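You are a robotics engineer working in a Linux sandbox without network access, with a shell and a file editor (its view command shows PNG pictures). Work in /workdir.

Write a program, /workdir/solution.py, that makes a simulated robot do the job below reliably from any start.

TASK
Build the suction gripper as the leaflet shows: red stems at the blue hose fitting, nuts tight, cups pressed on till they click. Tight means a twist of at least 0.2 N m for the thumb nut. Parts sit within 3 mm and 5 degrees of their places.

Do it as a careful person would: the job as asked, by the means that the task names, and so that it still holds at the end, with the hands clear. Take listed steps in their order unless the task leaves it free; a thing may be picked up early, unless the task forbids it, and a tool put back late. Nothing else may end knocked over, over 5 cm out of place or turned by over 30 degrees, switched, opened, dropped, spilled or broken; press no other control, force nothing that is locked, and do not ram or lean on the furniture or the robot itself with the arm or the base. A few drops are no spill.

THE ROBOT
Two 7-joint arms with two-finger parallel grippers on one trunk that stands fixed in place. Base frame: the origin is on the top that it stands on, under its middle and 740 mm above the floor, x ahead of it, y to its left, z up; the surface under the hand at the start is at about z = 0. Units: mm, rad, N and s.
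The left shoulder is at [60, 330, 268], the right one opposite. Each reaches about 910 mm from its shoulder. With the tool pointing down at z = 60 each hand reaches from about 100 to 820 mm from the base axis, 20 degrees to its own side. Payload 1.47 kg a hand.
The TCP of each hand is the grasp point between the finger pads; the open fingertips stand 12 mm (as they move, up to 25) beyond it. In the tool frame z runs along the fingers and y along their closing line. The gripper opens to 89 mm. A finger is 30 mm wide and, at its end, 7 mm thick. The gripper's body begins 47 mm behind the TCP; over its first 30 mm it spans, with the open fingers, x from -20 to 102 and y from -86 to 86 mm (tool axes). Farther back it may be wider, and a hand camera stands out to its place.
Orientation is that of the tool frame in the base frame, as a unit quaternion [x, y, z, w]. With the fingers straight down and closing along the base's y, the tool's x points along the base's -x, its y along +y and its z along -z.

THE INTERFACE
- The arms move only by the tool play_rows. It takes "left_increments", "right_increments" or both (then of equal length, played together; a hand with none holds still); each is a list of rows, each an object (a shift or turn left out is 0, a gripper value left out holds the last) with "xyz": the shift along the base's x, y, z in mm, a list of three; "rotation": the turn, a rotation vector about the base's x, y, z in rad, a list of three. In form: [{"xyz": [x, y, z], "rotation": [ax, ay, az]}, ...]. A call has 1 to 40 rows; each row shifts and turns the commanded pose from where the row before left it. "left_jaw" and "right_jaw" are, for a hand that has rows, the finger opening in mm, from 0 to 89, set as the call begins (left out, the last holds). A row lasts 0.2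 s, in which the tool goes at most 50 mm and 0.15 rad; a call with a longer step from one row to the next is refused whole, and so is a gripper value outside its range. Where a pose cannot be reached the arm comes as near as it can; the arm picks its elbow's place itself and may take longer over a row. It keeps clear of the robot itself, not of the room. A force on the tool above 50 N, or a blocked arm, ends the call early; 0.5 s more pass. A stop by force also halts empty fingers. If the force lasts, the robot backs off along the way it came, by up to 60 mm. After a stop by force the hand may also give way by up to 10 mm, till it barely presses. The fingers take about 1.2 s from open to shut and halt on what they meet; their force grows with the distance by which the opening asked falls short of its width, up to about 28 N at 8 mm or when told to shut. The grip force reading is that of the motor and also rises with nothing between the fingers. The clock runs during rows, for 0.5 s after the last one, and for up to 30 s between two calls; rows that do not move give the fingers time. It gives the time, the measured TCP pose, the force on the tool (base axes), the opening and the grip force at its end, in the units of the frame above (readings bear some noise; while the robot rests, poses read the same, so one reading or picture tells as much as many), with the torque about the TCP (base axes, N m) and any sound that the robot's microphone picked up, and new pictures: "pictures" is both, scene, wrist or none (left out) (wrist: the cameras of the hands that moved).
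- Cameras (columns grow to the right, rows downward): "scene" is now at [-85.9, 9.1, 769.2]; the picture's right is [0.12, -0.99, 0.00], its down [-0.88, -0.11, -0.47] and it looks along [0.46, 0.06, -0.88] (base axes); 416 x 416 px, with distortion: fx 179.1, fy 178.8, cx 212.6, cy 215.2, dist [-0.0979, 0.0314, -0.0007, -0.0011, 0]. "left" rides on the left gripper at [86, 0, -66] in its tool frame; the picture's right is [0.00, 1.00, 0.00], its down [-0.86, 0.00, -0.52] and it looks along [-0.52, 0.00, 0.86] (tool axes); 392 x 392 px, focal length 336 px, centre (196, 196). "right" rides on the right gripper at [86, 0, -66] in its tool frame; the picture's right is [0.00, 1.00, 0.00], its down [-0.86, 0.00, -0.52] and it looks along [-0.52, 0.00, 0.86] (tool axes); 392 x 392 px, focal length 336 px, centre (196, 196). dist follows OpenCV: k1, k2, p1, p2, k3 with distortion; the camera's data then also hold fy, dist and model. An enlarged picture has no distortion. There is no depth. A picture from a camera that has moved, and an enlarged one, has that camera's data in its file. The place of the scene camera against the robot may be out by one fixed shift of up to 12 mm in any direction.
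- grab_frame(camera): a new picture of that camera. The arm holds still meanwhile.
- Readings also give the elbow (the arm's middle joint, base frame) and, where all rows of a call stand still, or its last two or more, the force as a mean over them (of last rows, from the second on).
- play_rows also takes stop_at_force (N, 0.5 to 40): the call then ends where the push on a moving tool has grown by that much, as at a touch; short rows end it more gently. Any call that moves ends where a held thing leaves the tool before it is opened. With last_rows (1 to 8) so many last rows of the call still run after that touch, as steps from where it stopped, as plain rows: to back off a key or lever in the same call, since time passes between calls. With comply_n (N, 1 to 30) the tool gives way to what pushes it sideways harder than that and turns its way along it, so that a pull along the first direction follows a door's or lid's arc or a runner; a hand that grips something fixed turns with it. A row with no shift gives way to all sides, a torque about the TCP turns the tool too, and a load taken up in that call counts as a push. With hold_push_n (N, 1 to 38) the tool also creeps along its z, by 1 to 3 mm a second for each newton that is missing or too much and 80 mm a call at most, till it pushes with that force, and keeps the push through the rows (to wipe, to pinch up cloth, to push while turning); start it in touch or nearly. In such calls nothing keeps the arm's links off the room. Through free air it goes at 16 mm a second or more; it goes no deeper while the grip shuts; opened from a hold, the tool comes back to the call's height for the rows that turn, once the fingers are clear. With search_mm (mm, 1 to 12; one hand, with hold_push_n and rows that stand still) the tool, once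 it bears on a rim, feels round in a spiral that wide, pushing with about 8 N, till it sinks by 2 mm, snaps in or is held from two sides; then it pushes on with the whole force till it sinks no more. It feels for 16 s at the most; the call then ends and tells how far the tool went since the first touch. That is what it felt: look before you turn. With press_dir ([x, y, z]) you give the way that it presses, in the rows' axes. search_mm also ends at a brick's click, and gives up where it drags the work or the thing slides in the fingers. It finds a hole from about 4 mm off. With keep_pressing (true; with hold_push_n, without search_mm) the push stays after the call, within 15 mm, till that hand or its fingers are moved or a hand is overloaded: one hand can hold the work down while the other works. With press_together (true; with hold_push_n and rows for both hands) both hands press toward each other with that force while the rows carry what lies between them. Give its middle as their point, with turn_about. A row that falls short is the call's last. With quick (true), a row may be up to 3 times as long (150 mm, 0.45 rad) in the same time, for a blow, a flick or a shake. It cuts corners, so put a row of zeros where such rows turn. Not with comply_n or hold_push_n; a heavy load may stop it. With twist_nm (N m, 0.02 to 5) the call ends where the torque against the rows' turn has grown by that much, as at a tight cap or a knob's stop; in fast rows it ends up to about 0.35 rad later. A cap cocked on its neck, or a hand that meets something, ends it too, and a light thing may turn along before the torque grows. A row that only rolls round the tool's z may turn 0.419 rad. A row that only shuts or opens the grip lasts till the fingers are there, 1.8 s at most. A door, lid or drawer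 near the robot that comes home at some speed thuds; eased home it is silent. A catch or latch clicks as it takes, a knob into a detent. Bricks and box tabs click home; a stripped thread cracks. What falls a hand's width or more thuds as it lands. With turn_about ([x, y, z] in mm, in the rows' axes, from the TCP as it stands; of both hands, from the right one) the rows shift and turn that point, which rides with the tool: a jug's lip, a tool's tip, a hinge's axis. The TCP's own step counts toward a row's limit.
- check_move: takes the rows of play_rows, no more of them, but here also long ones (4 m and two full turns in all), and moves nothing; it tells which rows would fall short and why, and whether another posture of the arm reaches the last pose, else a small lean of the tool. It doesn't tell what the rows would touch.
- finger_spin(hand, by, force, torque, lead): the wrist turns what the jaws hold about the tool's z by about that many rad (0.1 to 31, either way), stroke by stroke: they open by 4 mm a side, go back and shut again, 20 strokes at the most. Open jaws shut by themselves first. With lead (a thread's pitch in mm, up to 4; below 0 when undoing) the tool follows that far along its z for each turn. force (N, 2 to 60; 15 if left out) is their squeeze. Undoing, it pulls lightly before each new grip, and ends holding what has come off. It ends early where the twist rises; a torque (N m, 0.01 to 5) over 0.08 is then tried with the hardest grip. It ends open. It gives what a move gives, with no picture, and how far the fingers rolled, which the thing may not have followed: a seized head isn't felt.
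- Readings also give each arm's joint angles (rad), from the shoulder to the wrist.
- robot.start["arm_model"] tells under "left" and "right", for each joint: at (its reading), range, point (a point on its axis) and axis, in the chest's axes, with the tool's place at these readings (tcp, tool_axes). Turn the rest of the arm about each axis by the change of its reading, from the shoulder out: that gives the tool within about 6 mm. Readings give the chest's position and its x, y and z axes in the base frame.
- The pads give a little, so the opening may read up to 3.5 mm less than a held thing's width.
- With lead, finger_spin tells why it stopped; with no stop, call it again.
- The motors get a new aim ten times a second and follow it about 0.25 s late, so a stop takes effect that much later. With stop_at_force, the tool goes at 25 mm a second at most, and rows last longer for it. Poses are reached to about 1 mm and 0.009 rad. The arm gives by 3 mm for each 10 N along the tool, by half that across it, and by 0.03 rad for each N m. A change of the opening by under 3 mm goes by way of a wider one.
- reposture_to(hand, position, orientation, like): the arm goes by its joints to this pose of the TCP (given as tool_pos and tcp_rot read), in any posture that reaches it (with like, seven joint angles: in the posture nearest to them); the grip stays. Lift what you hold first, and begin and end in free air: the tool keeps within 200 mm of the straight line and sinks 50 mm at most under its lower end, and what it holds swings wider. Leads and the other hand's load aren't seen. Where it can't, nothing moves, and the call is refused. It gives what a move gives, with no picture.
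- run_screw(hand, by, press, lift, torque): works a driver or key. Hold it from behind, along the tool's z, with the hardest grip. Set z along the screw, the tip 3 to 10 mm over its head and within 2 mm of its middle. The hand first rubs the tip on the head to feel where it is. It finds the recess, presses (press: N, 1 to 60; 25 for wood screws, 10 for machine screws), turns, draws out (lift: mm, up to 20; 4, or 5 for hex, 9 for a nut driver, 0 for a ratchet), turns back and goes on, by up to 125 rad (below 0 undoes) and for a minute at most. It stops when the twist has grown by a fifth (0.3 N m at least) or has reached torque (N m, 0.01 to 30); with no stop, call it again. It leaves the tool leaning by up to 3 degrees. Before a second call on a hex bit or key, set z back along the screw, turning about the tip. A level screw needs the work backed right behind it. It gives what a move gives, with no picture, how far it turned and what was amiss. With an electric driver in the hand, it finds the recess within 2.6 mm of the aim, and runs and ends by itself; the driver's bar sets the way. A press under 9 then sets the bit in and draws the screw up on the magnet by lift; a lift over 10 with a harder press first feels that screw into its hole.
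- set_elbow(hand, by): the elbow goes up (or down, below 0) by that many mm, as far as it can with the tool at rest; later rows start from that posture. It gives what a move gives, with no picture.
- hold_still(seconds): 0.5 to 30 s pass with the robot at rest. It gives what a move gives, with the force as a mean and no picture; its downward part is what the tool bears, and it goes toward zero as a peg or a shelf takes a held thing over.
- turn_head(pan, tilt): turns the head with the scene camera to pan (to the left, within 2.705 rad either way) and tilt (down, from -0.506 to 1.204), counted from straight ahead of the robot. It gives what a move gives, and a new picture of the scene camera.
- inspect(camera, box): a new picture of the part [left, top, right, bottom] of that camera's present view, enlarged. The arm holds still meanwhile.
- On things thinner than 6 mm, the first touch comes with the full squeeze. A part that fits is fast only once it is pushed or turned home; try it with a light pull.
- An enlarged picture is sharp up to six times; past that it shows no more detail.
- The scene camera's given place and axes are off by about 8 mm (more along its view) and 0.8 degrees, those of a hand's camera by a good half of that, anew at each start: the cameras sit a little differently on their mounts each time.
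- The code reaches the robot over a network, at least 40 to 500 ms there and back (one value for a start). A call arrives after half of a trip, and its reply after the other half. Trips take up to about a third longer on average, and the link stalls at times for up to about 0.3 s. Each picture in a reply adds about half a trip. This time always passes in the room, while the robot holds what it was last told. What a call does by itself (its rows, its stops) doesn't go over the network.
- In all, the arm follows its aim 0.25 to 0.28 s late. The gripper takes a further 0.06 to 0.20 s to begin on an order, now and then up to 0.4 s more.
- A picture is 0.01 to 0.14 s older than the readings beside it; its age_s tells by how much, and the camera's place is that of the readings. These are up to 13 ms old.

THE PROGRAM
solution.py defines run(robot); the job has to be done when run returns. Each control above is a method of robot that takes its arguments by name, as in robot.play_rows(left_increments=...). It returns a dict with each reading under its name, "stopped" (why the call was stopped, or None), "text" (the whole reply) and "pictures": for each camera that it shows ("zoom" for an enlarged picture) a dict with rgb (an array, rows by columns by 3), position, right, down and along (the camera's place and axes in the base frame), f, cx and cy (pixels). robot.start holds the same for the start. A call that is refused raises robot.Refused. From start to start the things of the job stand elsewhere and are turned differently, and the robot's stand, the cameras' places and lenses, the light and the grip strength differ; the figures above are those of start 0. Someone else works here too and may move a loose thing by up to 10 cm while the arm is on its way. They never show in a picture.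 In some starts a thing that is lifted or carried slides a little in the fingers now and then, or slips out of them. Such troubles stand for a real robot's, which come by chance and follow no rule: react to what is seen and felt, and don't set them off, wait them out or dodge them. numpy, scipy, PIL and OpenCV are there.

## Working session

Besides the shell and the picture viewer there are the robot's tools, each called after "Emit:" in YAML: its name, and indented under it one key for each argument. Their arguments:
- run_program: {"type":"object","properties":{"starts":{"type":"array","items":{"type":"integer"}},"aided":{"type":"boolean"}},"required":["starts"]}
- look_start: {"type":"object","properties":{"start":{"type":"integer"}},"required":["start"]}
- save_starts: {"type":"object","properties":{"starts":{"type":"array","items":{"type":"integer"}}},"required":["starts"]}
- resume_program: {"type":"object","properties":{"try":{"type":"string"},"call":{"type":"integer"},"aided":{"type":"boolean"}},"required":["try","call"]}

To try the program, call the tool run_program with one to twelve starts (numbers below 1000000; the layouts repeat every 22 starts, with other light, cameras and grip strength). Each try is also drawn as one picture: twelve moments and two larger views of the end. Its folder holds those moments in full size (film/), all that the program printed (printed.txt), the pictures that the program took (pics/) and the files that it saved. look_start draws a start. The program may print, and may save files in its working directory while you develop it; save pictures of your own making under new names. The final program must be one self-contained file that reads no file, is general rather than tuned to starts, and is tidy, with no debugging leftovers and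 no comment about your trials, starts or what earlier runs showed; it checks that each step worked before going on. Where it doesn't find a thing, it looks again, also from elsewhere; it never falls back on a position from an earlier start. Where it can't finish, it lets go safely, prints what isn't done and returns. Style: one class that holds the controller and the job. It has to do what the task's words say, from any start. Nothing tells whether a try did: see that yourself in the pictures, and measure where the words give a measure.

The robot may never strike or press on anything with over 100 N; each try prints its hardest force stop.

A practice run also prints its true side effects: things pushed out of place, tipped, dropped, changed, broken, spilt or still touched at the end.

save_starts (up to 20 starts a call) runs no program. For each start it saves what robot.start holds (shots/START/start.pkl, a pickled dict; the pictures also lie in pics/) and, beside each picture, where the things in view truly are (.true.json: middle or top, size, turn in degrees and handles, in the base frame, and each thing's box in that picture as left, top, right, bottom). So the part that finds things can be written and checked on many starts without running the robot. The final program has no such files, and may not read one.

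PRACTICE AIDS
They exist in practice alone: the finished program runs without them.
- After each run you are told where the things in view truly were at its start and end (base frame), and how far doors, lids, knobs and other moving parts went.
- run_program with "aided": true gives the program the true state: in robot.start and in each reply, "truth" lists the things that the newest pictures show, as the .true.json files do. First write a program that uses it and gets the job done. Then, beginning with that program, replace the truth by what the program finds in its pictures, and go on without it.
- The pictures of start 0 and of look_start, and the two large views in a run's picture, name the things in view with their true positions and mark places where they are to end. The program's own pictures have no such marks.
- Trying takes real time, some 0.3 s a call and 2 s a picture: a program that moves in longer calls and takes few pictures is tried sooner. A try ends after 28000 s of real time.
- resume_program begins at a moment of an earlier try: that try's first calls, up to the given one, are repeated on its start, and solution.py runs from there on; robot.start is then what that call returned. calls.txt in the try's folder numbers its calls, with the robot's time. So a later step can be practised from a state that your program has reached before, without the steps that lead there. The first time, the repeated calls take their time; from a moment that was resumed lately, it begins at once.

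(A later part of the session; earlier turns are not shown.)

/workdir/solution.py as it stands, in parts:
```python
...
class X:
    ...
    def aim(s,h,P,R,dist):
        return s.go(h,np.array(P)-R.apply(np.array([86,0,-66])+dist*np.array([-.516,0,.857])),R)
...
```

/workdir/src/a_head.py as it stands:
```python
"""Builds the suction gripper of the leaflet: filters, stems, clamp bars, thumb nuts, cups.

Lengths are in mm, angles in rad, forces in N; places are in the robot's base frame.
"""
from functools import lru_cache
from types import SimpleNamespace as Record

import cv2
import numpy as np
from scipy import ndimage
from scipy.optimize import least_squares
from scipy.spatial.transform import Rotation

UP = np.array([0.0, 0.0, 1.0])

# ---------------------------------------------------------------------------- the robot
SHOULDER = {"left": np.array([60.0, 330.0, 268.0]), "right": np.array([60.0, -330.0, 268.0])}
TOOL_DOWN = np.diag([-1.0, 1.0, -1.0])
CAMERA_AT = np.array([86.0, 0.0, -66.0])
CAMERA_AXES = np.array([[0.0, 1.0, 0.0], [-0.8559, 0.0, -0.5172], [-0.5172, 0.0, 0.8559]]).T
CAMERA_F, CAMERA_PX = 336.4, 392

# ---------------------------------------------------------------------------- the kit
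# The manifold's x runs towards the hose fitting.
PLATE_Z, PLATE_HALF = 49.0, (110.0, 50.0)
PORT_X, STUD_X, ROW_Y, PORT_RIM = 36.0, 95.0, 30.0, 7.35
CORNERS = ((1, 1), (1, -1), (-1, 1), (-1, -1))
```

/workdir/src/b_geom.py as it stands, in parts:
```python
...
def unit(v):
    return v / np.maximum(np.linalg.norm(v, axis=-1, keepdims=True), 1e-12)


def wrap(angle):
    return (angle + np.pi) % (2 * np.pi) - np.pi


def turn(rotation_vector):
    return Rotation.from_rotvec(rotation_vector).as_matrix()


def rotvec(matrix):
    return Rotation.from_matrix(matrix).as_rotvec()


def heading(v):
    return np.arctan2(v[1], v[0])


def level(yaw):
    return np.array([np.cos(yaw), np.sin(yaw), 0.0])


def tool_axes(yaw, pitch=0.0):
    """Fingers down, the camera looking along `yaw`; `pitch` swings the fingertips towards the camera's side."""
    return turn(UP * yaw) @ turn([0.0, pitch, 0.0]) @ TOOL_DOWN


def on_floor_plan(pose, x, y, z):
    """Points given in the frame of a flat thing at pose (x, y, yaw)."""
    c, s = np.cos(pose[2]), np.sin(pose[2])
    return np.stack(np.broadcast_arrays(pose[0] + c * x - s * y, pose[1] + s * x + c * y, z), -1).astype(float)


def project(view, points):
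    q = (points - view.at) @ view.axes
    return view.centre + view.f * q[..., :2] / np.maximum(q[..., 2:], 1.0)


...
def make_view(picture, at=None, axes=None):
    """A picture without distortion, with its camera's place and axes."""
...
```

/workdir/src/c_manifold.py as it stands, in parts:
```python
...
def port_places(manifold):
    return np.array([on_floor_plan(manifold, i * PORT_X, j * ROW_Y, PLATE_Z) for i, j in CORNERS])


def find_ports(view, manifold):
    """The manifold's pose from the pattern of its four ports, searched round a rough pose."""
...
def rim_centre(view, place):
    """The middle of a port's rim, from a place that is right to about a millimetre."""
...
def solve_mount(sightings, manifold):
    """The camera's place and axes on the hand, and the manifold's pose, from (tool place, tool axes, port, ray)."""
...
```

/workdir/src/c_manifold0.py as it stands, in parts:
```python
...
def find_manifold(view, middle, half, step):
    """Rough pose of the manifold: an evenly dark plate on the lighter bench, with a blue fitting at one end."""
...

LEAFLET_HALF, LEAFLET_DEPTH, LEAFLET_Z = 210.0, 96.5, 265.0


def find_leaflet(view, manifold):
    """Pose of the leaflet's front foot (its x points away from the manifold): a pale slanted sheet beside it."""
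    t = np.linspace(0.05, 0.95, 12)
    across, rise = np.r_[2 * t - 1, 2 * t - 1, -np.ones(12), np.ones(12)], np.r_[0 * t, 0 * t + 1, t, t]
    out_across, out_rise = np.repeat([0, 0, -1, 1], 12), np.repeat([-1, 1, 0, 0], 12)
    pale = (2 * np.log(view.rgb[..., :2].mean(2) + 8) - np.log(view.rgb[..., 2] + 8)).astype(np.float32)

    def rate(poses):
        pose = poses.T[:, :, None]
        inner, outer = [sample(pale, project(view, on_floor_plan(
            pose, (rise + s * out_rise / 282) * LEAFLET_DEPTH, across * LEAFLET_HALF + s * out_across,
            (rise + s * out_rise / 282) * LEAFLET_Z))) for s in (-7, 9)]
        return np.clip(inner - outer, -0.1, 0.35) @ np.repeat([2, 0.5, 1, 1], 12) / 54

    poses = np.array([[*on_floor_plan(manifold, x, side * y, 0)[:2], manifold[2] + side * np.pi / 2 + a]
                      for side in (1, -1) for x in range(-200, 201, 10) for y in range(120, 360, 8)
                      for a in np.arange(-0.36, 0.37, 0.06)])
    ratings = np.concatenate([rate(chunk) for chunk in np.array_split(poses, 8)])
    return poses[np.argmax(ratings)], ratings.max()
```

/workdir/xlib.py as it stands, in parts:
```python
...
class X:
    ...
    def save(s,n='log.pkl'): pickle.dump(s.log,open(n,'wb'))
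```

```bash
cd /workdir; python3 - <<'E'
s=open('src/c_manifold0.py').read()
s=s.replace("LEAFLET_HALF, LEAFLET_DEPTH, LEAFLET_Z = 210.0, 96.5, 265.0\n\n\n","").replace("return poses[np.argmax(ratings)], ratings.max()","return poses[np.argmax(ratings)] if ratings.max() > 0.08 else None")
open('src/c_manifold0.py','w').write(s)
s=open('src/a_head.py').read()
s+='''LEAFLET_HALF, LEAFLET_DEPTH, LEAFLET_Z = 210.0, 96.5, 265.0
'''
s=s.replace('TOOL_DOWN =','OTHER = {"left": "right", "right": "left"}\nTOOL_DOWN =')
open('src/a_head.py','w').write(s)
E
cat > src/f_room.py <<'E'


# ---------------------------------------------------------------------------- room for the hand
# A tool pose is (x, y, z, yaw, pitch), see tool_axes. Obstacles are clouds of points.
def axes_of(pose):
    return tool_axes(pose[3], pose[4])


def backed_off(pose, distance):
    return np.r_[pose[:3] - distance * axes_of(pose)[:, 2], pose[3:]]


def fingertip(width):
    """How far the fingertips stand beyond the TCP at this opening."""
    return np.sqrt(55.0 ** 2 - (width / 2 - 9.0) ** 2) - 29.7


def hand_boxes(shut, opened):
    """The hand as boxes (low and high corners, tool frame, y >= 0) while it moves between two openings."""
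    inner, outer, tip = shut / 2, opened / 2, fingertip(min(max(shut, 18.0), opened))
    return np.array([[[-16, inner, -15], [16, outer + 7.5, tip]],
                     [[-10, inner, -20], [10, outer + 14.5, tip - 11]],
                     [[-16, inner - 2, -47], [16, outer + 20, -10]],
                     [[-8, 0, -47], [8, outer + 36, -25]],
                     [[-8, 0, -75], [8, min(outer + 53, 87), -38]],
                     [[-29, 0, -85], [29, 55, -44]],
                     [[-40, 0, -175], [40, 56, -85]],
                     [[-59, 0, -123], [-30, 20, -80]],
                     [[70, 0, -103], [110, 17, -57]],
                     [[30, 0, -130], [85, 10, -80]],
                     [[-52, 0, -300], [52, 52, -175]]], float)


def box_corners(boxes):
    return np.array([[b[i, 0], s * b[1, 1], b[k, 2]] for b in boxes for i in (0, 1) for s in (-1, 1) for k in (0, 1)])


def gaps(boxes, pose, points):
    """For each box of the hand, its distance to the nearest point."""
    q = (points - pose[:3]) @ axes_of(pose)
    q[:, 1] = np.abs(q[:, 1])
    q = q[(np.abs(q[:, 0]) < 170) & (q[:, 1] < 150) & (q[:, 2] < 130) & (q[:, 2] > -360)]
    if not len(q):
        return np.full(len(boxes), 60.0)
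    outside = np.maximum(boxes[:, None, 0] - q, q - boxes[:, None, 1])
    return (np.linalg.norm(np.maximum(outside, 0), axis=2) + np.minimum(outside.max(2), 0)).min(1)


def lowest(boxes, pose):
    return pose[2] + (box_corners(boxes) @ axes_of(pose)[2]).min()


def block_points(pose, half_x, half_y, heights, spacing, x=0.0, y=0.0):
    """The top of a block at the last height, and its outline at the others."""
    gx, gy = np.meshgrid(np.linspace(-half_x, half_x, int(2 * half_x / spacing) + 2),
                         np.linspace(-half_y, half_y, int(2 * half_y / spacing) + 2))
    rim = (np.abs(gx) == half_x) | (np.abs(gy) == half_y)
    layers = [on_floor_plan(pose, x + gx[rim], y + gy[rim], z) for z in heights[:-1]]
    return np.vstack(layers + [on_floor_plan(pose, x + gx.ravel(), y + gy.ravel(), heights[-1])])


def tube_points(start, end, radius, spacing):
    start, end = np.asarray(start, float), np.asarray(end, float)
    across = cross_axes(unit(end - start))
    angles = np.linspace(0, 2 * np.pi, max(8, int(2 * np.pi * radius / spacing)), endpoint=False)
    ring = radius * np.c_[np.cos(angles), np.sin(angles)] @ across
    line = np.linspace(start, end, int(np.linalg.norm(end - start) / spacing) + 2)
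    return np.vstack([(line[:, None] + ring).reshape(-1, 3), end + ring / 2, end])


def cross_axes(axis):
    first = unit(np.cross(axis, UP if abs(axis[2]) < 0.9 else [1.0, 0.0, 0.0]))
    return np.array([first, np.cross(axis, first)])


def fixed_points(manifold, leaflet):
    """The manifold, the leaflet with the wall behind it, and the robot's own feet and mast."""
    clouds = [block_points(manifold, *PLATE_HALF, (27, 38, PLATE_Z), 7), block_points(manifold, 60, 60, (8, 12), 8),
              tube_points(*on_floor_plan(manifold, np.array([110, 144]), 0, 38), 10, 6)]
    for i, j in CORNERS:
        foot = on_floor_plan(manifold, i * STUD_X, j * ROW_Y, PLATE_Z)
        clouds += [tube_points(foot, foot + UP * SPACER, 6.5, 5), tube_points(foot, foot + UP * STUD, 3, 5)]
    x, y = [g.ravel() for g in np.meshgrid(np.linspace(-1, 1, 41), np.linspace(-1, 1, 31))]
    clouds.append(on_floor_plan(leaflet, (1 + x) * LEAFLET_DEPTH, y * LEAFLET_HALF, (1 - np.abs(x)) * LEAFLET_Z))
    back = on_floor_plan(leaflet, 2 * LEAFLET_DEPTH, 0, 0)
    square = manifold[2] + np.pi / 2 * np.sign(np.sin(leaflet[2] - manifold[2]))
    y, z = [g.ravel() for g in np.meshgrid(np.arange(-900, 901, 25), np.arange(0, 751, 25))]
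    clouds.append(on_floor_plan((*back[:2], square), 0, y, z))
    for shoulder in SHOULDER.values():
        foot = shoulder * [1, 1, 0]
        clouds += [tube_points(foot, foot + UP * 10, 66, 9), tube_points(foot, foot + UP * 330, 56, 14)]
    clouds += [tube_points([0, 0, 0], [0, 0, 12], 48, 9), tube_points([-10, 0, 0], [-10, 0, 760], 36, 14)]
    return np.vstack(clouds)


def wrist_place(hand, pose):
    along = axes_of(pose)[:, 2]
    out = pose[:3] - 247 * along - SHOULDER[hand]
    return SHOULDER[hand] + out - 76 * unit(out - (out @ along) * along)


def wrist_roll(hand, pose):
    """How far the last joint is from the middle of its range, with the elbow straight up."""
    return wrap(pose[3] - heading(pose[:3] - 150 * axes_of(pose)[:, 2] - SHOULDER[hand]) + np.pi)


def strain(hand, pose):
    """0 for an easy pose of the arm, 1 at the edge of what it can do."""
    out = wrist_place(hand, pose) - SHOULDER[hand]
    span = np.linalg.norm(out)
    return max(0.0, (span - 560) / 72, (260 - span) / 115, (150 - np.hypot(*out[:2])) / 90,
               (abs(wrist_roll(hand, pose)) - 2.1) / 0.7)


def eased(start, end, step):
    """Poses from start to end, slow at both ends, no more than `step` mm or 0.14 rad apart."""
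    span = max(np.linalg.norm(end[:3] - start[:3]) / step, np.linalg.norm(end[3:] - start[3:]) / 0.14)
    if span < 0.4:
        return [end]
    count = int(np.ceil(span + 1.2))
    speed = np.minimum(1.0, 0.4 + 0.6 * np.minimum(np.arange(count), np.arange(count)[::-1]))
    return list(start + np.outer(np.cumsum(speed) / speed.sum(), end - start))
E
sed -i 's/^CORNERS =/SPACER, STUD = 14.0, 38.0\nCORNERS =/' src/a_head.py
cat > src/g_core.py <<'E'


class Unfinished(Exception):
    """The job cannot go on."""


class Builder:
    def __init__(self, robot):
        self.robot = robot
        self.readings = dict(robot.start)
        self.aim = {hand: self.measured(hand) for hand in SHOULDER}
        self.mount = {hand: (CAMERA_AT, CAMERA_AXES) for hand in SHOULDER}
        self.pairs = {hand: [] for hand in SHOULDER}
        self.held = {hand: None for hand in SHOULDER}
        self.scene_shift = np.zeros(3)
        self.manifold = self.leaflet = self.fixed = self.board = None
        self.loose, self.fitted = [], {}

    # ------------------------------------------------------------------------ readings and rows
    def call(self, control, **arguments):
        reply = getattr(self.robot, control)(**arguments)
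        self.readings.update(reply)
        return reply

    def measured(self, hand):
        return (np.array(self.readings[hand + "_tool_pos"], float),
                Rotation.from_quat(self.readings[hand + "_tcp_rot"]).as_matrix())

    def width(self, hand):
        return self.readings[hand + "_grip_width"]

    def pose(self, hand):
        """The aim as a tool pose, its yaw counted on from the last joint's reading."""
        at, axes = self.aim[hand]
        yaw = heading(axes[:, 1]) - np.pi / 2
        pose = np.r_[at, yaw, np.arctan2(-axes[:, 2] @ level(yaw), -axes[2, 2])]
        joint = self.readings[hand + "_joint angles"][6] * (1 if hand == "left" else -1)
        nominal = heading(at - SHOULDER[hand]) - np.pi + joint
        pose[3] = nominal + wrap(yaw - nominal)
        return pose

    def follow(self, hand, poses, jaw=None, **options):
        """Plays the poses as rows. Returns why it stopped early, or None."""
        for first in range(0, len(poses), 40):
            at, axes = self.aim[hand]
            rows = []
            for pose in poses[first:first + 40]:
                shift, spin = np.round(pose[:3] - at, 1), np.round(rotvec(axes_of(pose) @ axes.T), 3)
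                at, axes = at + shift, turn(spin) @ axes
                rows.append({"xyz": shift.tolist(), "rotation": spin.tolist()})
            if jaw is not None:
                options[hand + "_jaw"] = float(np.clip(jaw, 0, 89))
            stopped = self.call("play_rows", **{hand + "_increments": rows}, **options)["stopped"]
            self.aim[hand] = (at, axes)
            now, now_axes = self.measured(hand)
            if not stopped and (np.linalg.norm(now - at) > 12 or np.linalg.norm(rotvec(now_axes @ axes.T)) > 0.08):
                stopped = "fell short"
            if stopped or "hold_push_n" in options:
                self.aim[hand] = (now, now_axes)
            if stopped:
                return stopped
        return None

    def glide(self, hand, goal, step=30.0, jaw=None, **options):
        start = self.pose(hand)
        goal = np.r_[goal[:3], start[3] + wrap(goal[3] - start[3]), goal[4]]
        return self.follow(hand, eased(start, goal, step), jaw, **options)

    def trust_readings(self, hand, share):
        """Draws the remembered aim towards the measured pose, so that the two don't drift apart."""
        (at, axes), (now, now_axes) = self.aim[hand], self.measured(hand)
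        self.aim[hand] = (at + share * (now - at), turn(share * rotvec(now_axes @ axes.T)) @ axes)

    # ------------------------------------------------------------------------ getting about
    def obstacles(self, hand, but=()):
        other = OTHER[hand]
        at, axes = self.measured(other)
        elbow, wrist = np.array(self.readings[other + "_elbow"]), at - 247 * axes[:, 2]
        clouds = [self.fixed, tube_points(SHOULDER[other], elbow, 70, 25), tube_points(elbow, wrist, 65, 25),
                  tube_points(wrist, at, 75, 25), tube_points(at - 80 * axes[:, 2], at + axes @ [110, 0, -80], 30, 20)]
        if self.board is not None:
            clouds.append(board_points(self.board))
        parts = self.loose + list(self.fitted.values())
        return np.vstack(clouds + [part_points(p) for p in parts if not any(p is q for q in but)])

    def boxes(self, hand, jaw=None):
        width = self.width(hand)
        boxes = hand_boxes(*sorted((width, width if jaw is None else jaw)))
        if self.held[hand] is not None:
            points = part_points(self.held[hand])
            points[:, 1] = np.abs(points[:, 1])
            boxes = np.vstack([boxes, [[points.min(0) * [1, 0, 1], points.max(0)]]])
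        return boxes

    def route(self, hand, goal, jaw=None):
        """Rows up, across and down to the goal, as low as is safe, that keep the last joint within its range."""
        start, shoulder = self.pose(hand), SHOULDER[hand]
        bearing = [heading(pose[:3] - shoulder) for pose in (start, goal)]
        goal = goal.copy()
        goal[3] += 2 * np.pi * np.round((bearing[1] - np.pi + wrist_roll(hand, goal) - goal[3]) / (2 * np.pi))
        radius = [np.linalg.norm((pose[:3] - shoulder)[:2]) for pose in (start, goal)]
        boxes, points = self.boxes(hand, jaw), self.obstacles(hand)
        least = min(12.0, *[gaps(boxes, pose, points).min() - 1 for pose in (start, goal)])
        step = 45.0 if self.held[hand] is None else 32.0
        near = np.linalg.norm(goal[:2] - start[:2]) < 40
        floor = 0 if near else 85 - min(lowest(boxes, pose) - pose[2] for pose in (start, goal))
        best = None
        for height in (0, 150, 185, 225, 270, 330, 400):
            for bend in (0.0, 1.0):
                ends = [np.r_[p[:2], max(p[2], floor, height, min(start[2], goal[2])), p[3:]] for p in (start, goal)]
                length = np.hypot(radius[1] - radius[0], max(radius) * (bearing[1] - bearing[0]))
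                spin = np.linalg.norm(ends[1][3:] - ends[0][3:])
                span = 1.03 * max(np.hypot(length, ends[1][2] - ends[0][2]) / step, spin / 0.14)
                across = []
                for t, *_ in eased(np.zeros(5), np.eye(5)[0], 1 / max(span, 0.1)):
                    pose = ends[0] + t * (ends[1] - ends[0])
                    arc = shoulder + np.interp(t, (0, 1), radius) * level(np.interp(t, (0, 1), bearing))
                    pose[:2] += bend * (arc[:2] - pose[:2])
                    across.append(pose)
                path = [p for a, b in ((start, ends[0]), (ends[1], goal)) for p in
                        (across if a is ends[1] else []) + (eased(a, b, step) if abs(a[2] - b[2]) > 1 else [])]
                hardest = max(strain(hand, pose) for pose in path)
                if hardest > max(1.0, strain(hand, start) + 0.05, strain(hand, goal) + 0.05):
                    continue
                room = min(gaps(boxes, pose, points).min() for pose in path)
                if room >= least:
                    return path
                if room > 2 and (best is None or room > best[0]):
                    best = (room, path)
        return best and best[1]

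    def travel(self, hand, goal, jaw=None):
        self.make_room(OTHER[hand], goal)
        path = self.route(hand, goal, jaw)
        if path is None or self.follow(hand, path, jaw):
            return False
        self.trust_readings(hand, 0.5)
        return True

    def make_room(self, hand, goal):
        """Parks this hand away from the manifold and from where the other arm is going."""
        busy = np.vstack([np.linspace(SHOULDER[OTHER[hand]], goal[:3], 8)[:, :2], self.manifold[:2]])

        def distance(pose):
            arm = np.linspace(SHOULDER[hand], pose[:3], 4)[2:, :2]
            return min(np.linalg.norm(busy[:, None] - arm, axis=2).min(), 380.0)

        start = self.pose(hand)
        if distance(start) >= 330:
            return
        roll = np.clip(wrist_roll(hand, start), -2.0, 2.0)
        spots = [np.r_[(SHOULDER[hand] + r * level(a))[:2], 320.0, a - np.pi + roll, 0.0]
                 for r in (300, 400) for a in np.arange(-1.8, 1.81, 0.15)]
        spots.sort(key=lambda pose: 0.1 * np.linalg.norm(pose[:2] - start[:2]) - distance(pose))
        points = self.obstacles(hand)
        for spot in spots:
            if distance(spot) < distance(start) + 25:
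                return
            path = gaps(self.boxes(hand), spot, points).min() > 35 and self.route(hand, spot)
            if path:
                self.follow(hand, path)
                return

    # ------------------------------------------------------------------------ cameras
    def stated_tool(self, picture):
        view = make_view(picture)
        axes = view.axes @ CAMERA_AXES.T
        return view.at - axes @ CAMERA_AT, axes

    def hand_view(self, hand, picture):
        """The picture with its camera's true place: the stated one, tied to the readings and the measured mount."""
        at, axes = self.stated_tool(picture)
        pairs = self.pairs[hand]
        if pairs:
            tilt = turn(np.mean([rotvec(read[1] @ stated[1].T) for read, stated in pairs], 0))
            at, axes = tilt @ at + np.mean([read[0] - tilt @ stated[0] for read, stated in pairs], 0), tilt @ axes
        view = make_view(picture, at + axes @ self.mount[hand][0], axes @ self.mount[hand][1])
        view.tool, view.width = (at, axes), self.width(hand)
        return view

    def picture(self, camera, eye=None, place=None, radius=None):
        """A new picture; with a place, enlarged to that radius round it as seen from `eye`."""
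        if place is None:
            return self.call("grab_frame", camera=camera)["pictures"][camera]
        size = eye.rgb.shape[0]
        half = int(np.clip(eye.f * radius / np.linalg.norm(place - eye.at), size / 12, size / 2))
        u, v = np.clip(np.round(project(eye, place)), half, size - half).astype(int).tolist()
        return self.call("inspect", camera=camera, box=[u - half, v - half, u + half, v + half])["pictures"]["zoom"]

    def eye(self, hand, tool=None):
        at, axes = tool or self.measured(hand)
        return Record(at=at + axes @ self.mount[hand][0], axes=axes @ self.mount[hand][1], f=CAMERA_F,
                      centre=np.full(2, CAMERA_PX / 2 - 0.5), rgb=np.empty((CAMERA_PX, CAMERA_PX, 0)))

    def look(self, hand, place=None, radius=None):
        return self.hand_view(hand, self.picture(hand, self.eye(hand), place, radius))

    def look_from_head(self, place=None, radius=None):
        view = make_view(self.picture("scene", self.head, place, radius))
        view.at = view.at + self.scene_shift
        return view

    # ------------------------------------------------------------------------ finding the work
    def find_bench(self):
        pan, tilt = self.readings["head pan, tilt"]
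        picture = self.robot.start["pictures"]["scene"]
        for turned in (0.0, 0.3, -0.3, None):
            self.head = make_view(picture)
            self.manifold = find_manifold(self.head, np.array([330.0, 0.0]), 340, 4.0)
            self.leaflet = None if self.manifold is None else find_leaflet(self.head, self.manifold)
            if self.leaflet is not None:
                self.fixed = fixed_points(self.manifold, self.leaflet)
                return
            if turned is None:
                raise Unfinished("the manifold and its leaflet were not found")
            for hand, side in (("left", 1), ("right", -1)):
                self.glide(hand, self.pose(hand) + [-20, side * 40, 30, 0, 0])
            picture = self.call("turn_head", pan=pan + turned, tilt=tilt)["pictures"]["scene"]

    def calibrate(self, hand):
        """Measures where the camera sits on the hand, and the manifold's pose, from views of the four ports."""
        manifold, shots = self.manifold, []
        way = -1 if wrist_roll(hand, self.pose(hand)) > 0 else 1
        plan = [(0, 0, 215, -2.0), (-60, 0, 165, -2.0), (60, 0, 165, -1.4), (0, 0, 100, -0.5), (-40, -40, 190, 0.6),
                (40, 0, 120, 1.6), (0, 0, 200, 1.0), (-50, 0, 140, 0.0), (50, 0, 140, -1.0)]
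        for x, y, height, roll in plan:
            at = on_floor_plan(manifold, x, y, PLATE_Z + height)
            pose = np.r_[at, heading(at - SHOULDER[hand]) - np.pi + way * roll, 0.0]
            if strain(hand, pose) > 0.9 or not self.travel(hand, pose, 89):
                continue
            self.call("hold_still", seconds=0.5)
            picture = self.picture(hand, self.eye(hand), np.r_[manifold[:2], PLATE_Z], 75 if shots else 110)
            self.pairs[hand].append((self.measured(hand), self.stated_tool(picture)))
            view = self.hand_view(hand, picture)
            seen = find_ports(view, manifold)
            rims = {} if seen is None else {k: rim_centre(view, p) for k, p in enumerate(port_places(seen))}
            rims = {k: unit((p - view.at) @ view.axes) for k, p in rims.items() if p is not None}
            if len(rims) >= 2:
                shots.append((picture, rims))
                manifold = seen
            if len(shots) >= 6:
                break
        if len(shots) < 4:
            raise Unfinished(f"the {hand} camera could not be measured on the manifold")
        sightings = [(*self.hand_view(hand, picture).tool, k, ray) for picture, rims in shots for k, ray in rims.items()]
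        self.mount[hand], manifold, error = solve_mount(sightings, manifold)
        if error > 0.6:
            raise Unfinished(f"the views of the {hand} camera do not agree")
        return manifold, error
E
cat > build.py <<'E'
import sys,glob
parts=sys.argv[1:]
src=''.join(open(f).read() for f in sorted(glob.glob('src/[a-y]_*.py')))
for p in parts: src+=open(p).read()
open('solution.py','w').write(src)
compile(src,'solution.py','exec')
print(len(src.splitlines()),'lines')
E
cat > x_survey.py <<'E'

def part_points(p): return np.zeros((0,3))
def run(robot):
    import pickle
    np.set_printoptions(precision=3,suppress=True)
    b=Builder(robot); log=[]
    def keep(tag,v): log.append(dict(tag=tag,rgb=v.rgb.astype(np.uint8),at=v.at,axes=v.axes,f=v.f,centre=v.centre,tool=getattr(v,'tool',None),truth=b.readings.get('truth')))
    b.find_bench(); m0=b.manifold.copy()
    hands=sorted(SHOULDER,key=lambda h:np.linalg.norm(b.pose(h)[:2]-m0[:2]))
    for h in hands:
        m,e=b.calibrate(h); b.manifold=m
        print(h,m,round(e,3),b.mount[h][0]-CAMERA_AT,rotvec(CAMERA_AXES.T@b.mount[h][1])*1000,b.readings['t'])
        s=1 if h=='left' else -1
        for x,y in ((200,-90),(380,-90),(380,100),(200,100)):
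            T=on_floor_plan(m,s*x,y,0)
            for roll in (1.6,-1.6,0,1.0,-1.0):
                pose=np.r_[T[:2],200,heading(T-SHOULDER[h])-np.pi+roll*np.sign(wrist_roll(h,b.pose(h))),0]
                if strain(h,pose)<.9 and gaps(b.boxes(h),pose,b.obstacles(h)).min()>20:
                    ok=b.travel(h,pose); keep('wrist',b.look(h))
                    if not ok: print('travel failed',pose,b.readings['stopped'])
                    break
    b.make_room(hands[1],np.r_[m[:2],100,0,0])
    v=b.look_from_head(np.r_[m[:2],PLATE_Z],170); keep('headm',v)
    s=find_ports(v,m0); print('head',m0,s)
    if s is not None: b.scene_shift=np.r_[m[:2]-s[:2],0]
    keep('head0',b.look_from_head())
    for x in (-360,0,360):
        for y in (-120,120):
            keep('head',b.look_from_head(on_floor_plan(m,x,y,0),215))
    pickle.dump(dict(log=log,m=m,leaflet=b.leaflet,mount=b.mount),open('survey.pkl','wb'))
E
python3 build.py x_survey.py
```

```text
647 lines
```

Emit:
run_program:
  starts: [3,4,9,16]
  aided: true

```text
start 3: the program ran to its end; ended at 85 s after 63 calls; force stops 0; side effects: none; picture: runs/007_start3/film.png
truly, at the start (base frame, mm): long stem middle [95.0, -31.0, 34.0], turned -34.0 degrees; dust filter middle [705.0, 305.0, 9.0], turned 88.0 degrees; long stem middle [195.0, 18.0, 34.0], turned 33.0 degrees; dust filter middle [381.0, 454.0, 9.0], turned 126.0 degrees; short stem middle [141.0, -163.0, 25.0], turned -66.0 degrees; dust filter middle [391.0, 214.0, 9.0], turned 0.0 degrees; short stem middle [113.0, -119.0, 25.0], turned 0.0 degrees; clamp bar middle [488.0, 163.0, 5.0], turned -149.0 degrees; clamp bar middle [191.0, -216.0, 5.0], turned 29.0 degrees; thumb nut middle [168.0, 62.0, 9.0], turned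 -81.0 degrees; suction cup middle [559.0, 433.0, 13.0], turned -172.0 degrees; thumb nut middle [89.0, 184.0, 9.0], turned -173.0 degrees; suction cup middle [527.0, 191.0, 23.0], turned 174.0 degrees; thumb nut middle [159.0, -34.0, 9.0], turned 113.0 degrees; suction cup middle [513.0, 309.0, 23.0], turned 76.0 degrees; thumb nut middle [20.0, -134.0, 9.0], turned -134.0 degrees
truly, at the end (base frame, mm): dust filter middle [313.0, 339.0, 9.0], turned -128.0 degrees; long stem middle [95.0, -31.0, 34.0], turned -34.0 degrees; long stem middle [195.0, 18.0, 34.0], turned 33.0 degrees; dust filter middle [381.0, 454.0, 9.0], turned 126.0 degrees; short stem middle [141.0, -163.0, 25.0], turned -66.0 degrees; dust filter middle [391.0, 214.0, 9.0], turned 0.0 degrees; short stem middle [113.0, -119.0, 25.0], turned 0.0 degrees; clamp bar middle [488.0, 163.0, 5.0], turned -149.0 degrees; clamp bar middle [191.0, -216.0, 5.0], turned 29.0 degrees; thumb nut middle [168.0, 62.0, 9.0], turned -81.0 degrees; suction cup middle [559.0, 433.0, 13.0], turned -172.0 degrees; thumb nut middle [89.0, 184.0, 9.0], turned -173.0 degrees; suction cup middle [527.0, 191.0, 23.0], turned 174.0 degrees; thumb nut middle [159.0, -34.0, 9.0], turned 113.0 degrees; suction cup middle [513.0, 309.0, 23.0], turned 76.0 degrees; thumb nut middle [20.0, -134.0, 9.0], turned -134.0 degrees
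right [277.328 132.807   0.786] 0.202 [ 0.957 -1.139 -6.938] [-5.461  8.515  0.047] 26.2
left [276.872 133.111   0.788] 0.143 [4.399 1.133 2.8  ] [-3.715  7.257 -2.282] 67.3
head [271.69  145.877   0.758] [273.482 138.896   0.798]

start 4: the program ran to its end; ended at 77 s after 67 calls; force stops 0; side effects: none; picture: runs/007_start4/film.png
truly, at the start (base frame, mm): long stem middle [274.0, -474.0, 34.0], turned 166.0 degrees; long stem middle [142.0, -234.0, 34.0], turned -25.0 degrees; short stem middle [231.0, -246.0, 25.0], turned -77.0 degrees; short stem middle [335.0, -466.0, 25.0], turned 138.0 degrees; clamp bar middle [444.0, 151.0, 5.0], turned -82.0 degrees; clamp bar middle [447.0, -320.0, 5.0], turned -109.0 degrees; thumb nut middle [306.0, -251.0, 9.0], turned -89.0 degrees; suction cup middle [360.0, 290.0, 13.0], turned 58.0 degrees; thumb nut middle [352.0, -241.0, 9.0], turned -104.0 degrees; suction cup middle [404.0, 221.0, 13.0], turned 176.0 degrees; thumb nut middle [209.0, -397.0, 9.0], turned 121.0 degrees; suction cup middle [473.0, 125.0, 15.0], turned 92.0 degrees; suction cup middle [485.0, 47.0, 14.0], turned -62.0 degrees; parts board middle [292.0, 175.0, 9.0], turned -90.0 degrees; leaflet middle [617.0, -82.0, 133.0], turned -87.0 degrees
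truly, at the end (base frame, mm): dust filter middle [254.0, 353.0, 9.0], turned 178.0 degrees; long stem middle [274.0, -474.0, 34.0], turned 166.0 degrees; dust filter middle [263.0, 12.0, 9.0], turned -113.0 degrees; long stem middle [142.0, -234.0, 34.0], turned -25.0 degrees; dust filter middle [139.0, -121.0, 9.0], turned 17.0 degrees; short stem middle [231.0, -246.0, 25.0], turned -77.0 degrees; dust filter middle [164.0, 63.0, 9.0], turned 8.0 degrees; short stem middle [335.0, -466.0, 25.0], turned 138.0 degrees; clamp bar middle [444.0, 151.0, 5.0], turned -82.0 degrees; clamp bar middle [447.0, -320.0, 5.0], turned -109.0 degrees; thumb nut middle [306.0, -251.0, 9.0], turned -89.0 degrees; suction cup middle [360.0, 290.0, 13.0], turned 58.0 degrees; thumb nut middle [352.0, -241.0, 9.0], turned -104.0 degrees; suction cup middle [404.0, 221.0, 13.0], turned 176.0 degrees; thumb nut middle [209.0, -397.0, 9.0], turned 121.0 degrees; suction cup middle [473.0, 125.0, 15.0], turned 92.0 degrees
left [ 302.008 -109.695    1.572] 0.101 [-2.939  2.633  4.154] [ 2.413  2.69  -2.324] 30.8
right [ 302.116 -110.105    1.57 ] 0.081 [-0.781  4.758 -3.222] [ 1.191 -5.471 -1.563] 68.6
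head [286.613 -95.234   1.598] [287.274 -93.815   1.578]

start 9: the program ran to its end; ended at 113 s after 70 calls; force stops 0; side effects: none; picture: runs/007_start9/film.png
truly, at the start (base frame, mm): dust filter middle [404.0, -172.0, 9.0], turned -82.0 degrees; long stem middle [310.0, -398.0, 34.0], turned -89.0 degrees; short stem middle [342.0, -464.0, 25.0], turned 115.0 degrees; dust filter middle [482.0, 159.0, 9.0], turned 125.0 degrees; short stem middle [412.0, -565.0, 25.0], turned -144.0 degrees; clamp bar middle [351.0, 68.0, 5.0], turned -63.0 degrees; clamp bar middle [415.0, -312.0, 5.0], turned 88.0 degrees; suction cup middle [161.0, 114.0, 23.0], turned 160.0 degrees; thumb nut middle [359.0, -391.0, 9.0], turned 101.0 degrees; suction cup middle [295.0, 50.0, 13.0], turned 142.0 degrees; suction cup middle [376.0, 75.0, 14.0], turned 98.0 degrees; thumb nut middle [323.0, -587.0, 9.0], turned 172.0 degrees; suction cup middle [455.0, -57.0, 13.0], turned 63.0 degrees; leaflet middle [578.0, -328.0, 133.0], turned -84.0 degrees; parts board middle [186.0, 15.0, 9.0], turned -75.0 degrees
truly, at the end (base frame, mm): long stem middle [247.0, -388.0, 34.0], turned -51.0 degrees; dust filter middle [223.0, -139.0, 9.0], turned 159.0 degrees; long stem middle [310.0, -398.0, 34.0], turned -89.0 degrees; dust filter middle [383.0, 206.0, 9.0], turned 35.0 degrees; short stem middle [342.0, -464.0, 25.0], turned 115.0 degrees; short stem middle [412.0, -565.0, 25.0], turned -144.0 degrees; clamp bar middle [351.0, 68.0, 5.0], turned -63.0 degrees; clamp bar middle [415.0, -312.0, 5.0], turned 88.0 degrees; thumb nut middle [93.0, -426.0, 9.0], turned 6.0 degrees; suction cup middle [161.0, 114.0, 23.0], turned 160.0 degrees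; thumb nut middle [359.0, -391.0, 9.0], turned 101.0 degrees; suction cup middle [295.0, 50.0, 13.0], turned 142.0 degrees; thumb nut middle [261.0, -549.0, 9.0], turned 138.0 degrees; suction cup middle [376.0, 75.0, 14.0], turned 98.0 degrees; suction cup middle [455.0, -57.0, 13.0], turned 63.0 degrees; parts board middle [186.0, 15.0, 9.0], turned -75.0 degrees
right [ 301.866 -209.962    1.57 ] 0.151 [-0.644  1.506  4.665] [-2.069 -1.628 -0.512] 39.0
left [ 301.956 -209.983    1.572] 0.099 [ 3.575  6.151 -2.672] [ 3.405 -6.279 -5.015] 89.7
head [ 297.922 -214.968    1.598] [ 296.62  -218.505    1.563]

start 16: the program ran to its end; ended at 87 s after 63 calls; force stops 0; side effects: none; picture: runs/007_start16/film.png
truly, at the start (base frame, mm): long stem middle [217.0, -82.0, 34.0], turned -101.0 degrees; dust filter middle [374.0, 215.0, 9.0], turned -119.0 degrees; long stem middle [176.0, 29.0, 34.0], turned 35.0 degrees; short stem middle [316.0, -107.0, 25.0], turned -96.0 degrees; short stem middle [355.0, -288.0, 25.0], turned 56.0 degrees; clamp bar middle [381.0, 439.0, 5.0], turned 90.0 degrees; clamp bar middle [461.0, -172.0, 5.0], turned -148.0 degrees; thumb nut middle [77.0, -92.0, 9.0], turned 39.0 degrees; suction cup middle [418.0, 540.0, 13.0], turned -40.0 degrees; thumb nut middle [123.0, -8.0, 9.0], turned 83.0 degrees; suction cup middle [411.0, 477.0, 14.0], turned 93.0 degrees; thumb nut middle [109.0, -234.0, 9.0], turned -144.0 degrees; suction cup middle [356.0, 446.0, 13.0], turned -171.0 degrees; thumb nut middle [313.0, -209.0, 9.0], turned -92.0 degrees; suction cup middle [244.0, 333.0, 23.0], turned -101.0 degrees; leaflet middle [536.0, 178.0, 133.0], turned -94.0 degrees
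truly, at the end (base frame, mm): dust filter middle [43.0, 562.0, 9.0], turned -85.0 degrees; long stem middle [217.0, -82.0, 34.0], turned -101.0 degrees; dust filter middle [374.0, 215.0, 9.0], turned -119.0 degrees; long stem middle [176.0, 29.0, 34.0], turned 35.0 degrees; dust filter middle [243.0, 574.0, 9.0], turned -138.0 degrees; short stem middle [316.0, -107.0, 25.0], turned -96.0 degrees; dust filter middle [68.0, 196.0, 9.0], turned -164.0 degrees; short stem middle [355.0, -288.0, 25.0], turned 56.0 degrees; clamp bar middle [381.0, 439.0, 5.0], turned 90.0 degrees; clamp bar middle [461.0, -172.0, 5.0], turned -148.0 degrees; thumb nut middle [77.0, -92.0, 9.0], turned 39.0 degrees; suction cup middle [418.0, 540.0, 13.0], turned -40.0 degrees; thumb nut middle [123.0, -8.0, 9.0], turned 83.0 degrees; suction cup middle [411.0, 477.0, 14.0], turned 93.0 degrees; thumb nut middle [109.0, -234.0, 9.0], turned -144.0 degrees; suction cup middle [356.0, 446.0, 13.0], turned -171.0 degrees
right [251.958 139.928   1.574] 0.098 [-1.288  3.06  -4.13 ] [ 5.566  5.443 -9.482] 31.6
left [251.234 140.111   1.574] 0.1 [-4.961 -1.287 -6.766] [-1.847  5.87  -2.111] 74.1
head [248.22  135.794   1.598] [249.6   136.532   1.563]
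```

```bash
cd /workdir; ls -ld --full-time runs/*
```

```text
drwxr-xr-x 4 agent agent 4096 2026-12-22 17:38:30.289793200 +0000 runs/002_start0
drwxr-xr-x 4 agent agent 4096 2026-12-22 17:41:49.493784690 +0000 runs/003_start0
drwxr-xr-x 4 agent agent 4096 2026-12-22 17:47:07.793771092 +0000 runs/004_start0
drwxr-xr-x 4 agent agent 4096 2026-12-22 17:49:58.429763802 +0000 runs/005_start0
drwxr-xr-x 4 agent agent 4096 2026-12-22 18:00:12.533737567 +0000 runs/006_start0
drwxr-xr-x 4 agent agent 4096 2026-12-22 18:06:12.049722208 +0000 runs/007_start16
drwxr-xr-x 4 agent agent 4096 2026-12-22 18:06:23.269721728 +0000 runs/007_start3
drwxr-xr-x 4 agent agent 4096 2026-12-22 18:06:08.265722369 +0000 runs/007_start4
drwxr-xr-x 4 agent agent 4096 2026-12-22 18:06:35.221721218 +0000 runs/007_start9
```

```bash
cd /workdir; cat > lib.py <<'E'
import glob,pickle,json,time,sys
from PIL import Image
for _f in sorted(glob.glob('src/[a-y]_*.py')): exec(compile(open(_f).read(),_f,'exec'))
np.set_printoptions(precision=2,suppress=True,linewidth=200)
def toview(l):
    v=Record(**l); v.rgb=l['rgb'].astype(np.float32); v.cache={}; return v
def grid(ims,out='v/a.png',cols=4,size=392):
    rows=(len(ims)+cols-1)//cols
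    im=Image.new('RGB',(cols*size,rows*size))
    for i,a in enumerate(ims): im.paste(Image.fromarray(np.clip(a,0,255).astype(np.uint8)).resize((size,size),Image.LANCZOS),((i%cols)*size,(i//cols)*size))
    im.save(out)
E
python3 -c "
from lib import *
ims=[]
for s in (4,9):
    D=pickle.load(open(f'runs/007_start{s}/survey.pkl','rb'))
    ims+=[l['rgb'] for l in D['log'] if l['tag']=='head'][:6:1][::1]
    ims+=[l['rgb'] for l in D['log'] if l['tag']=='wrist'][1::4]
grid(ims)
"
```

```text
(no output)
```

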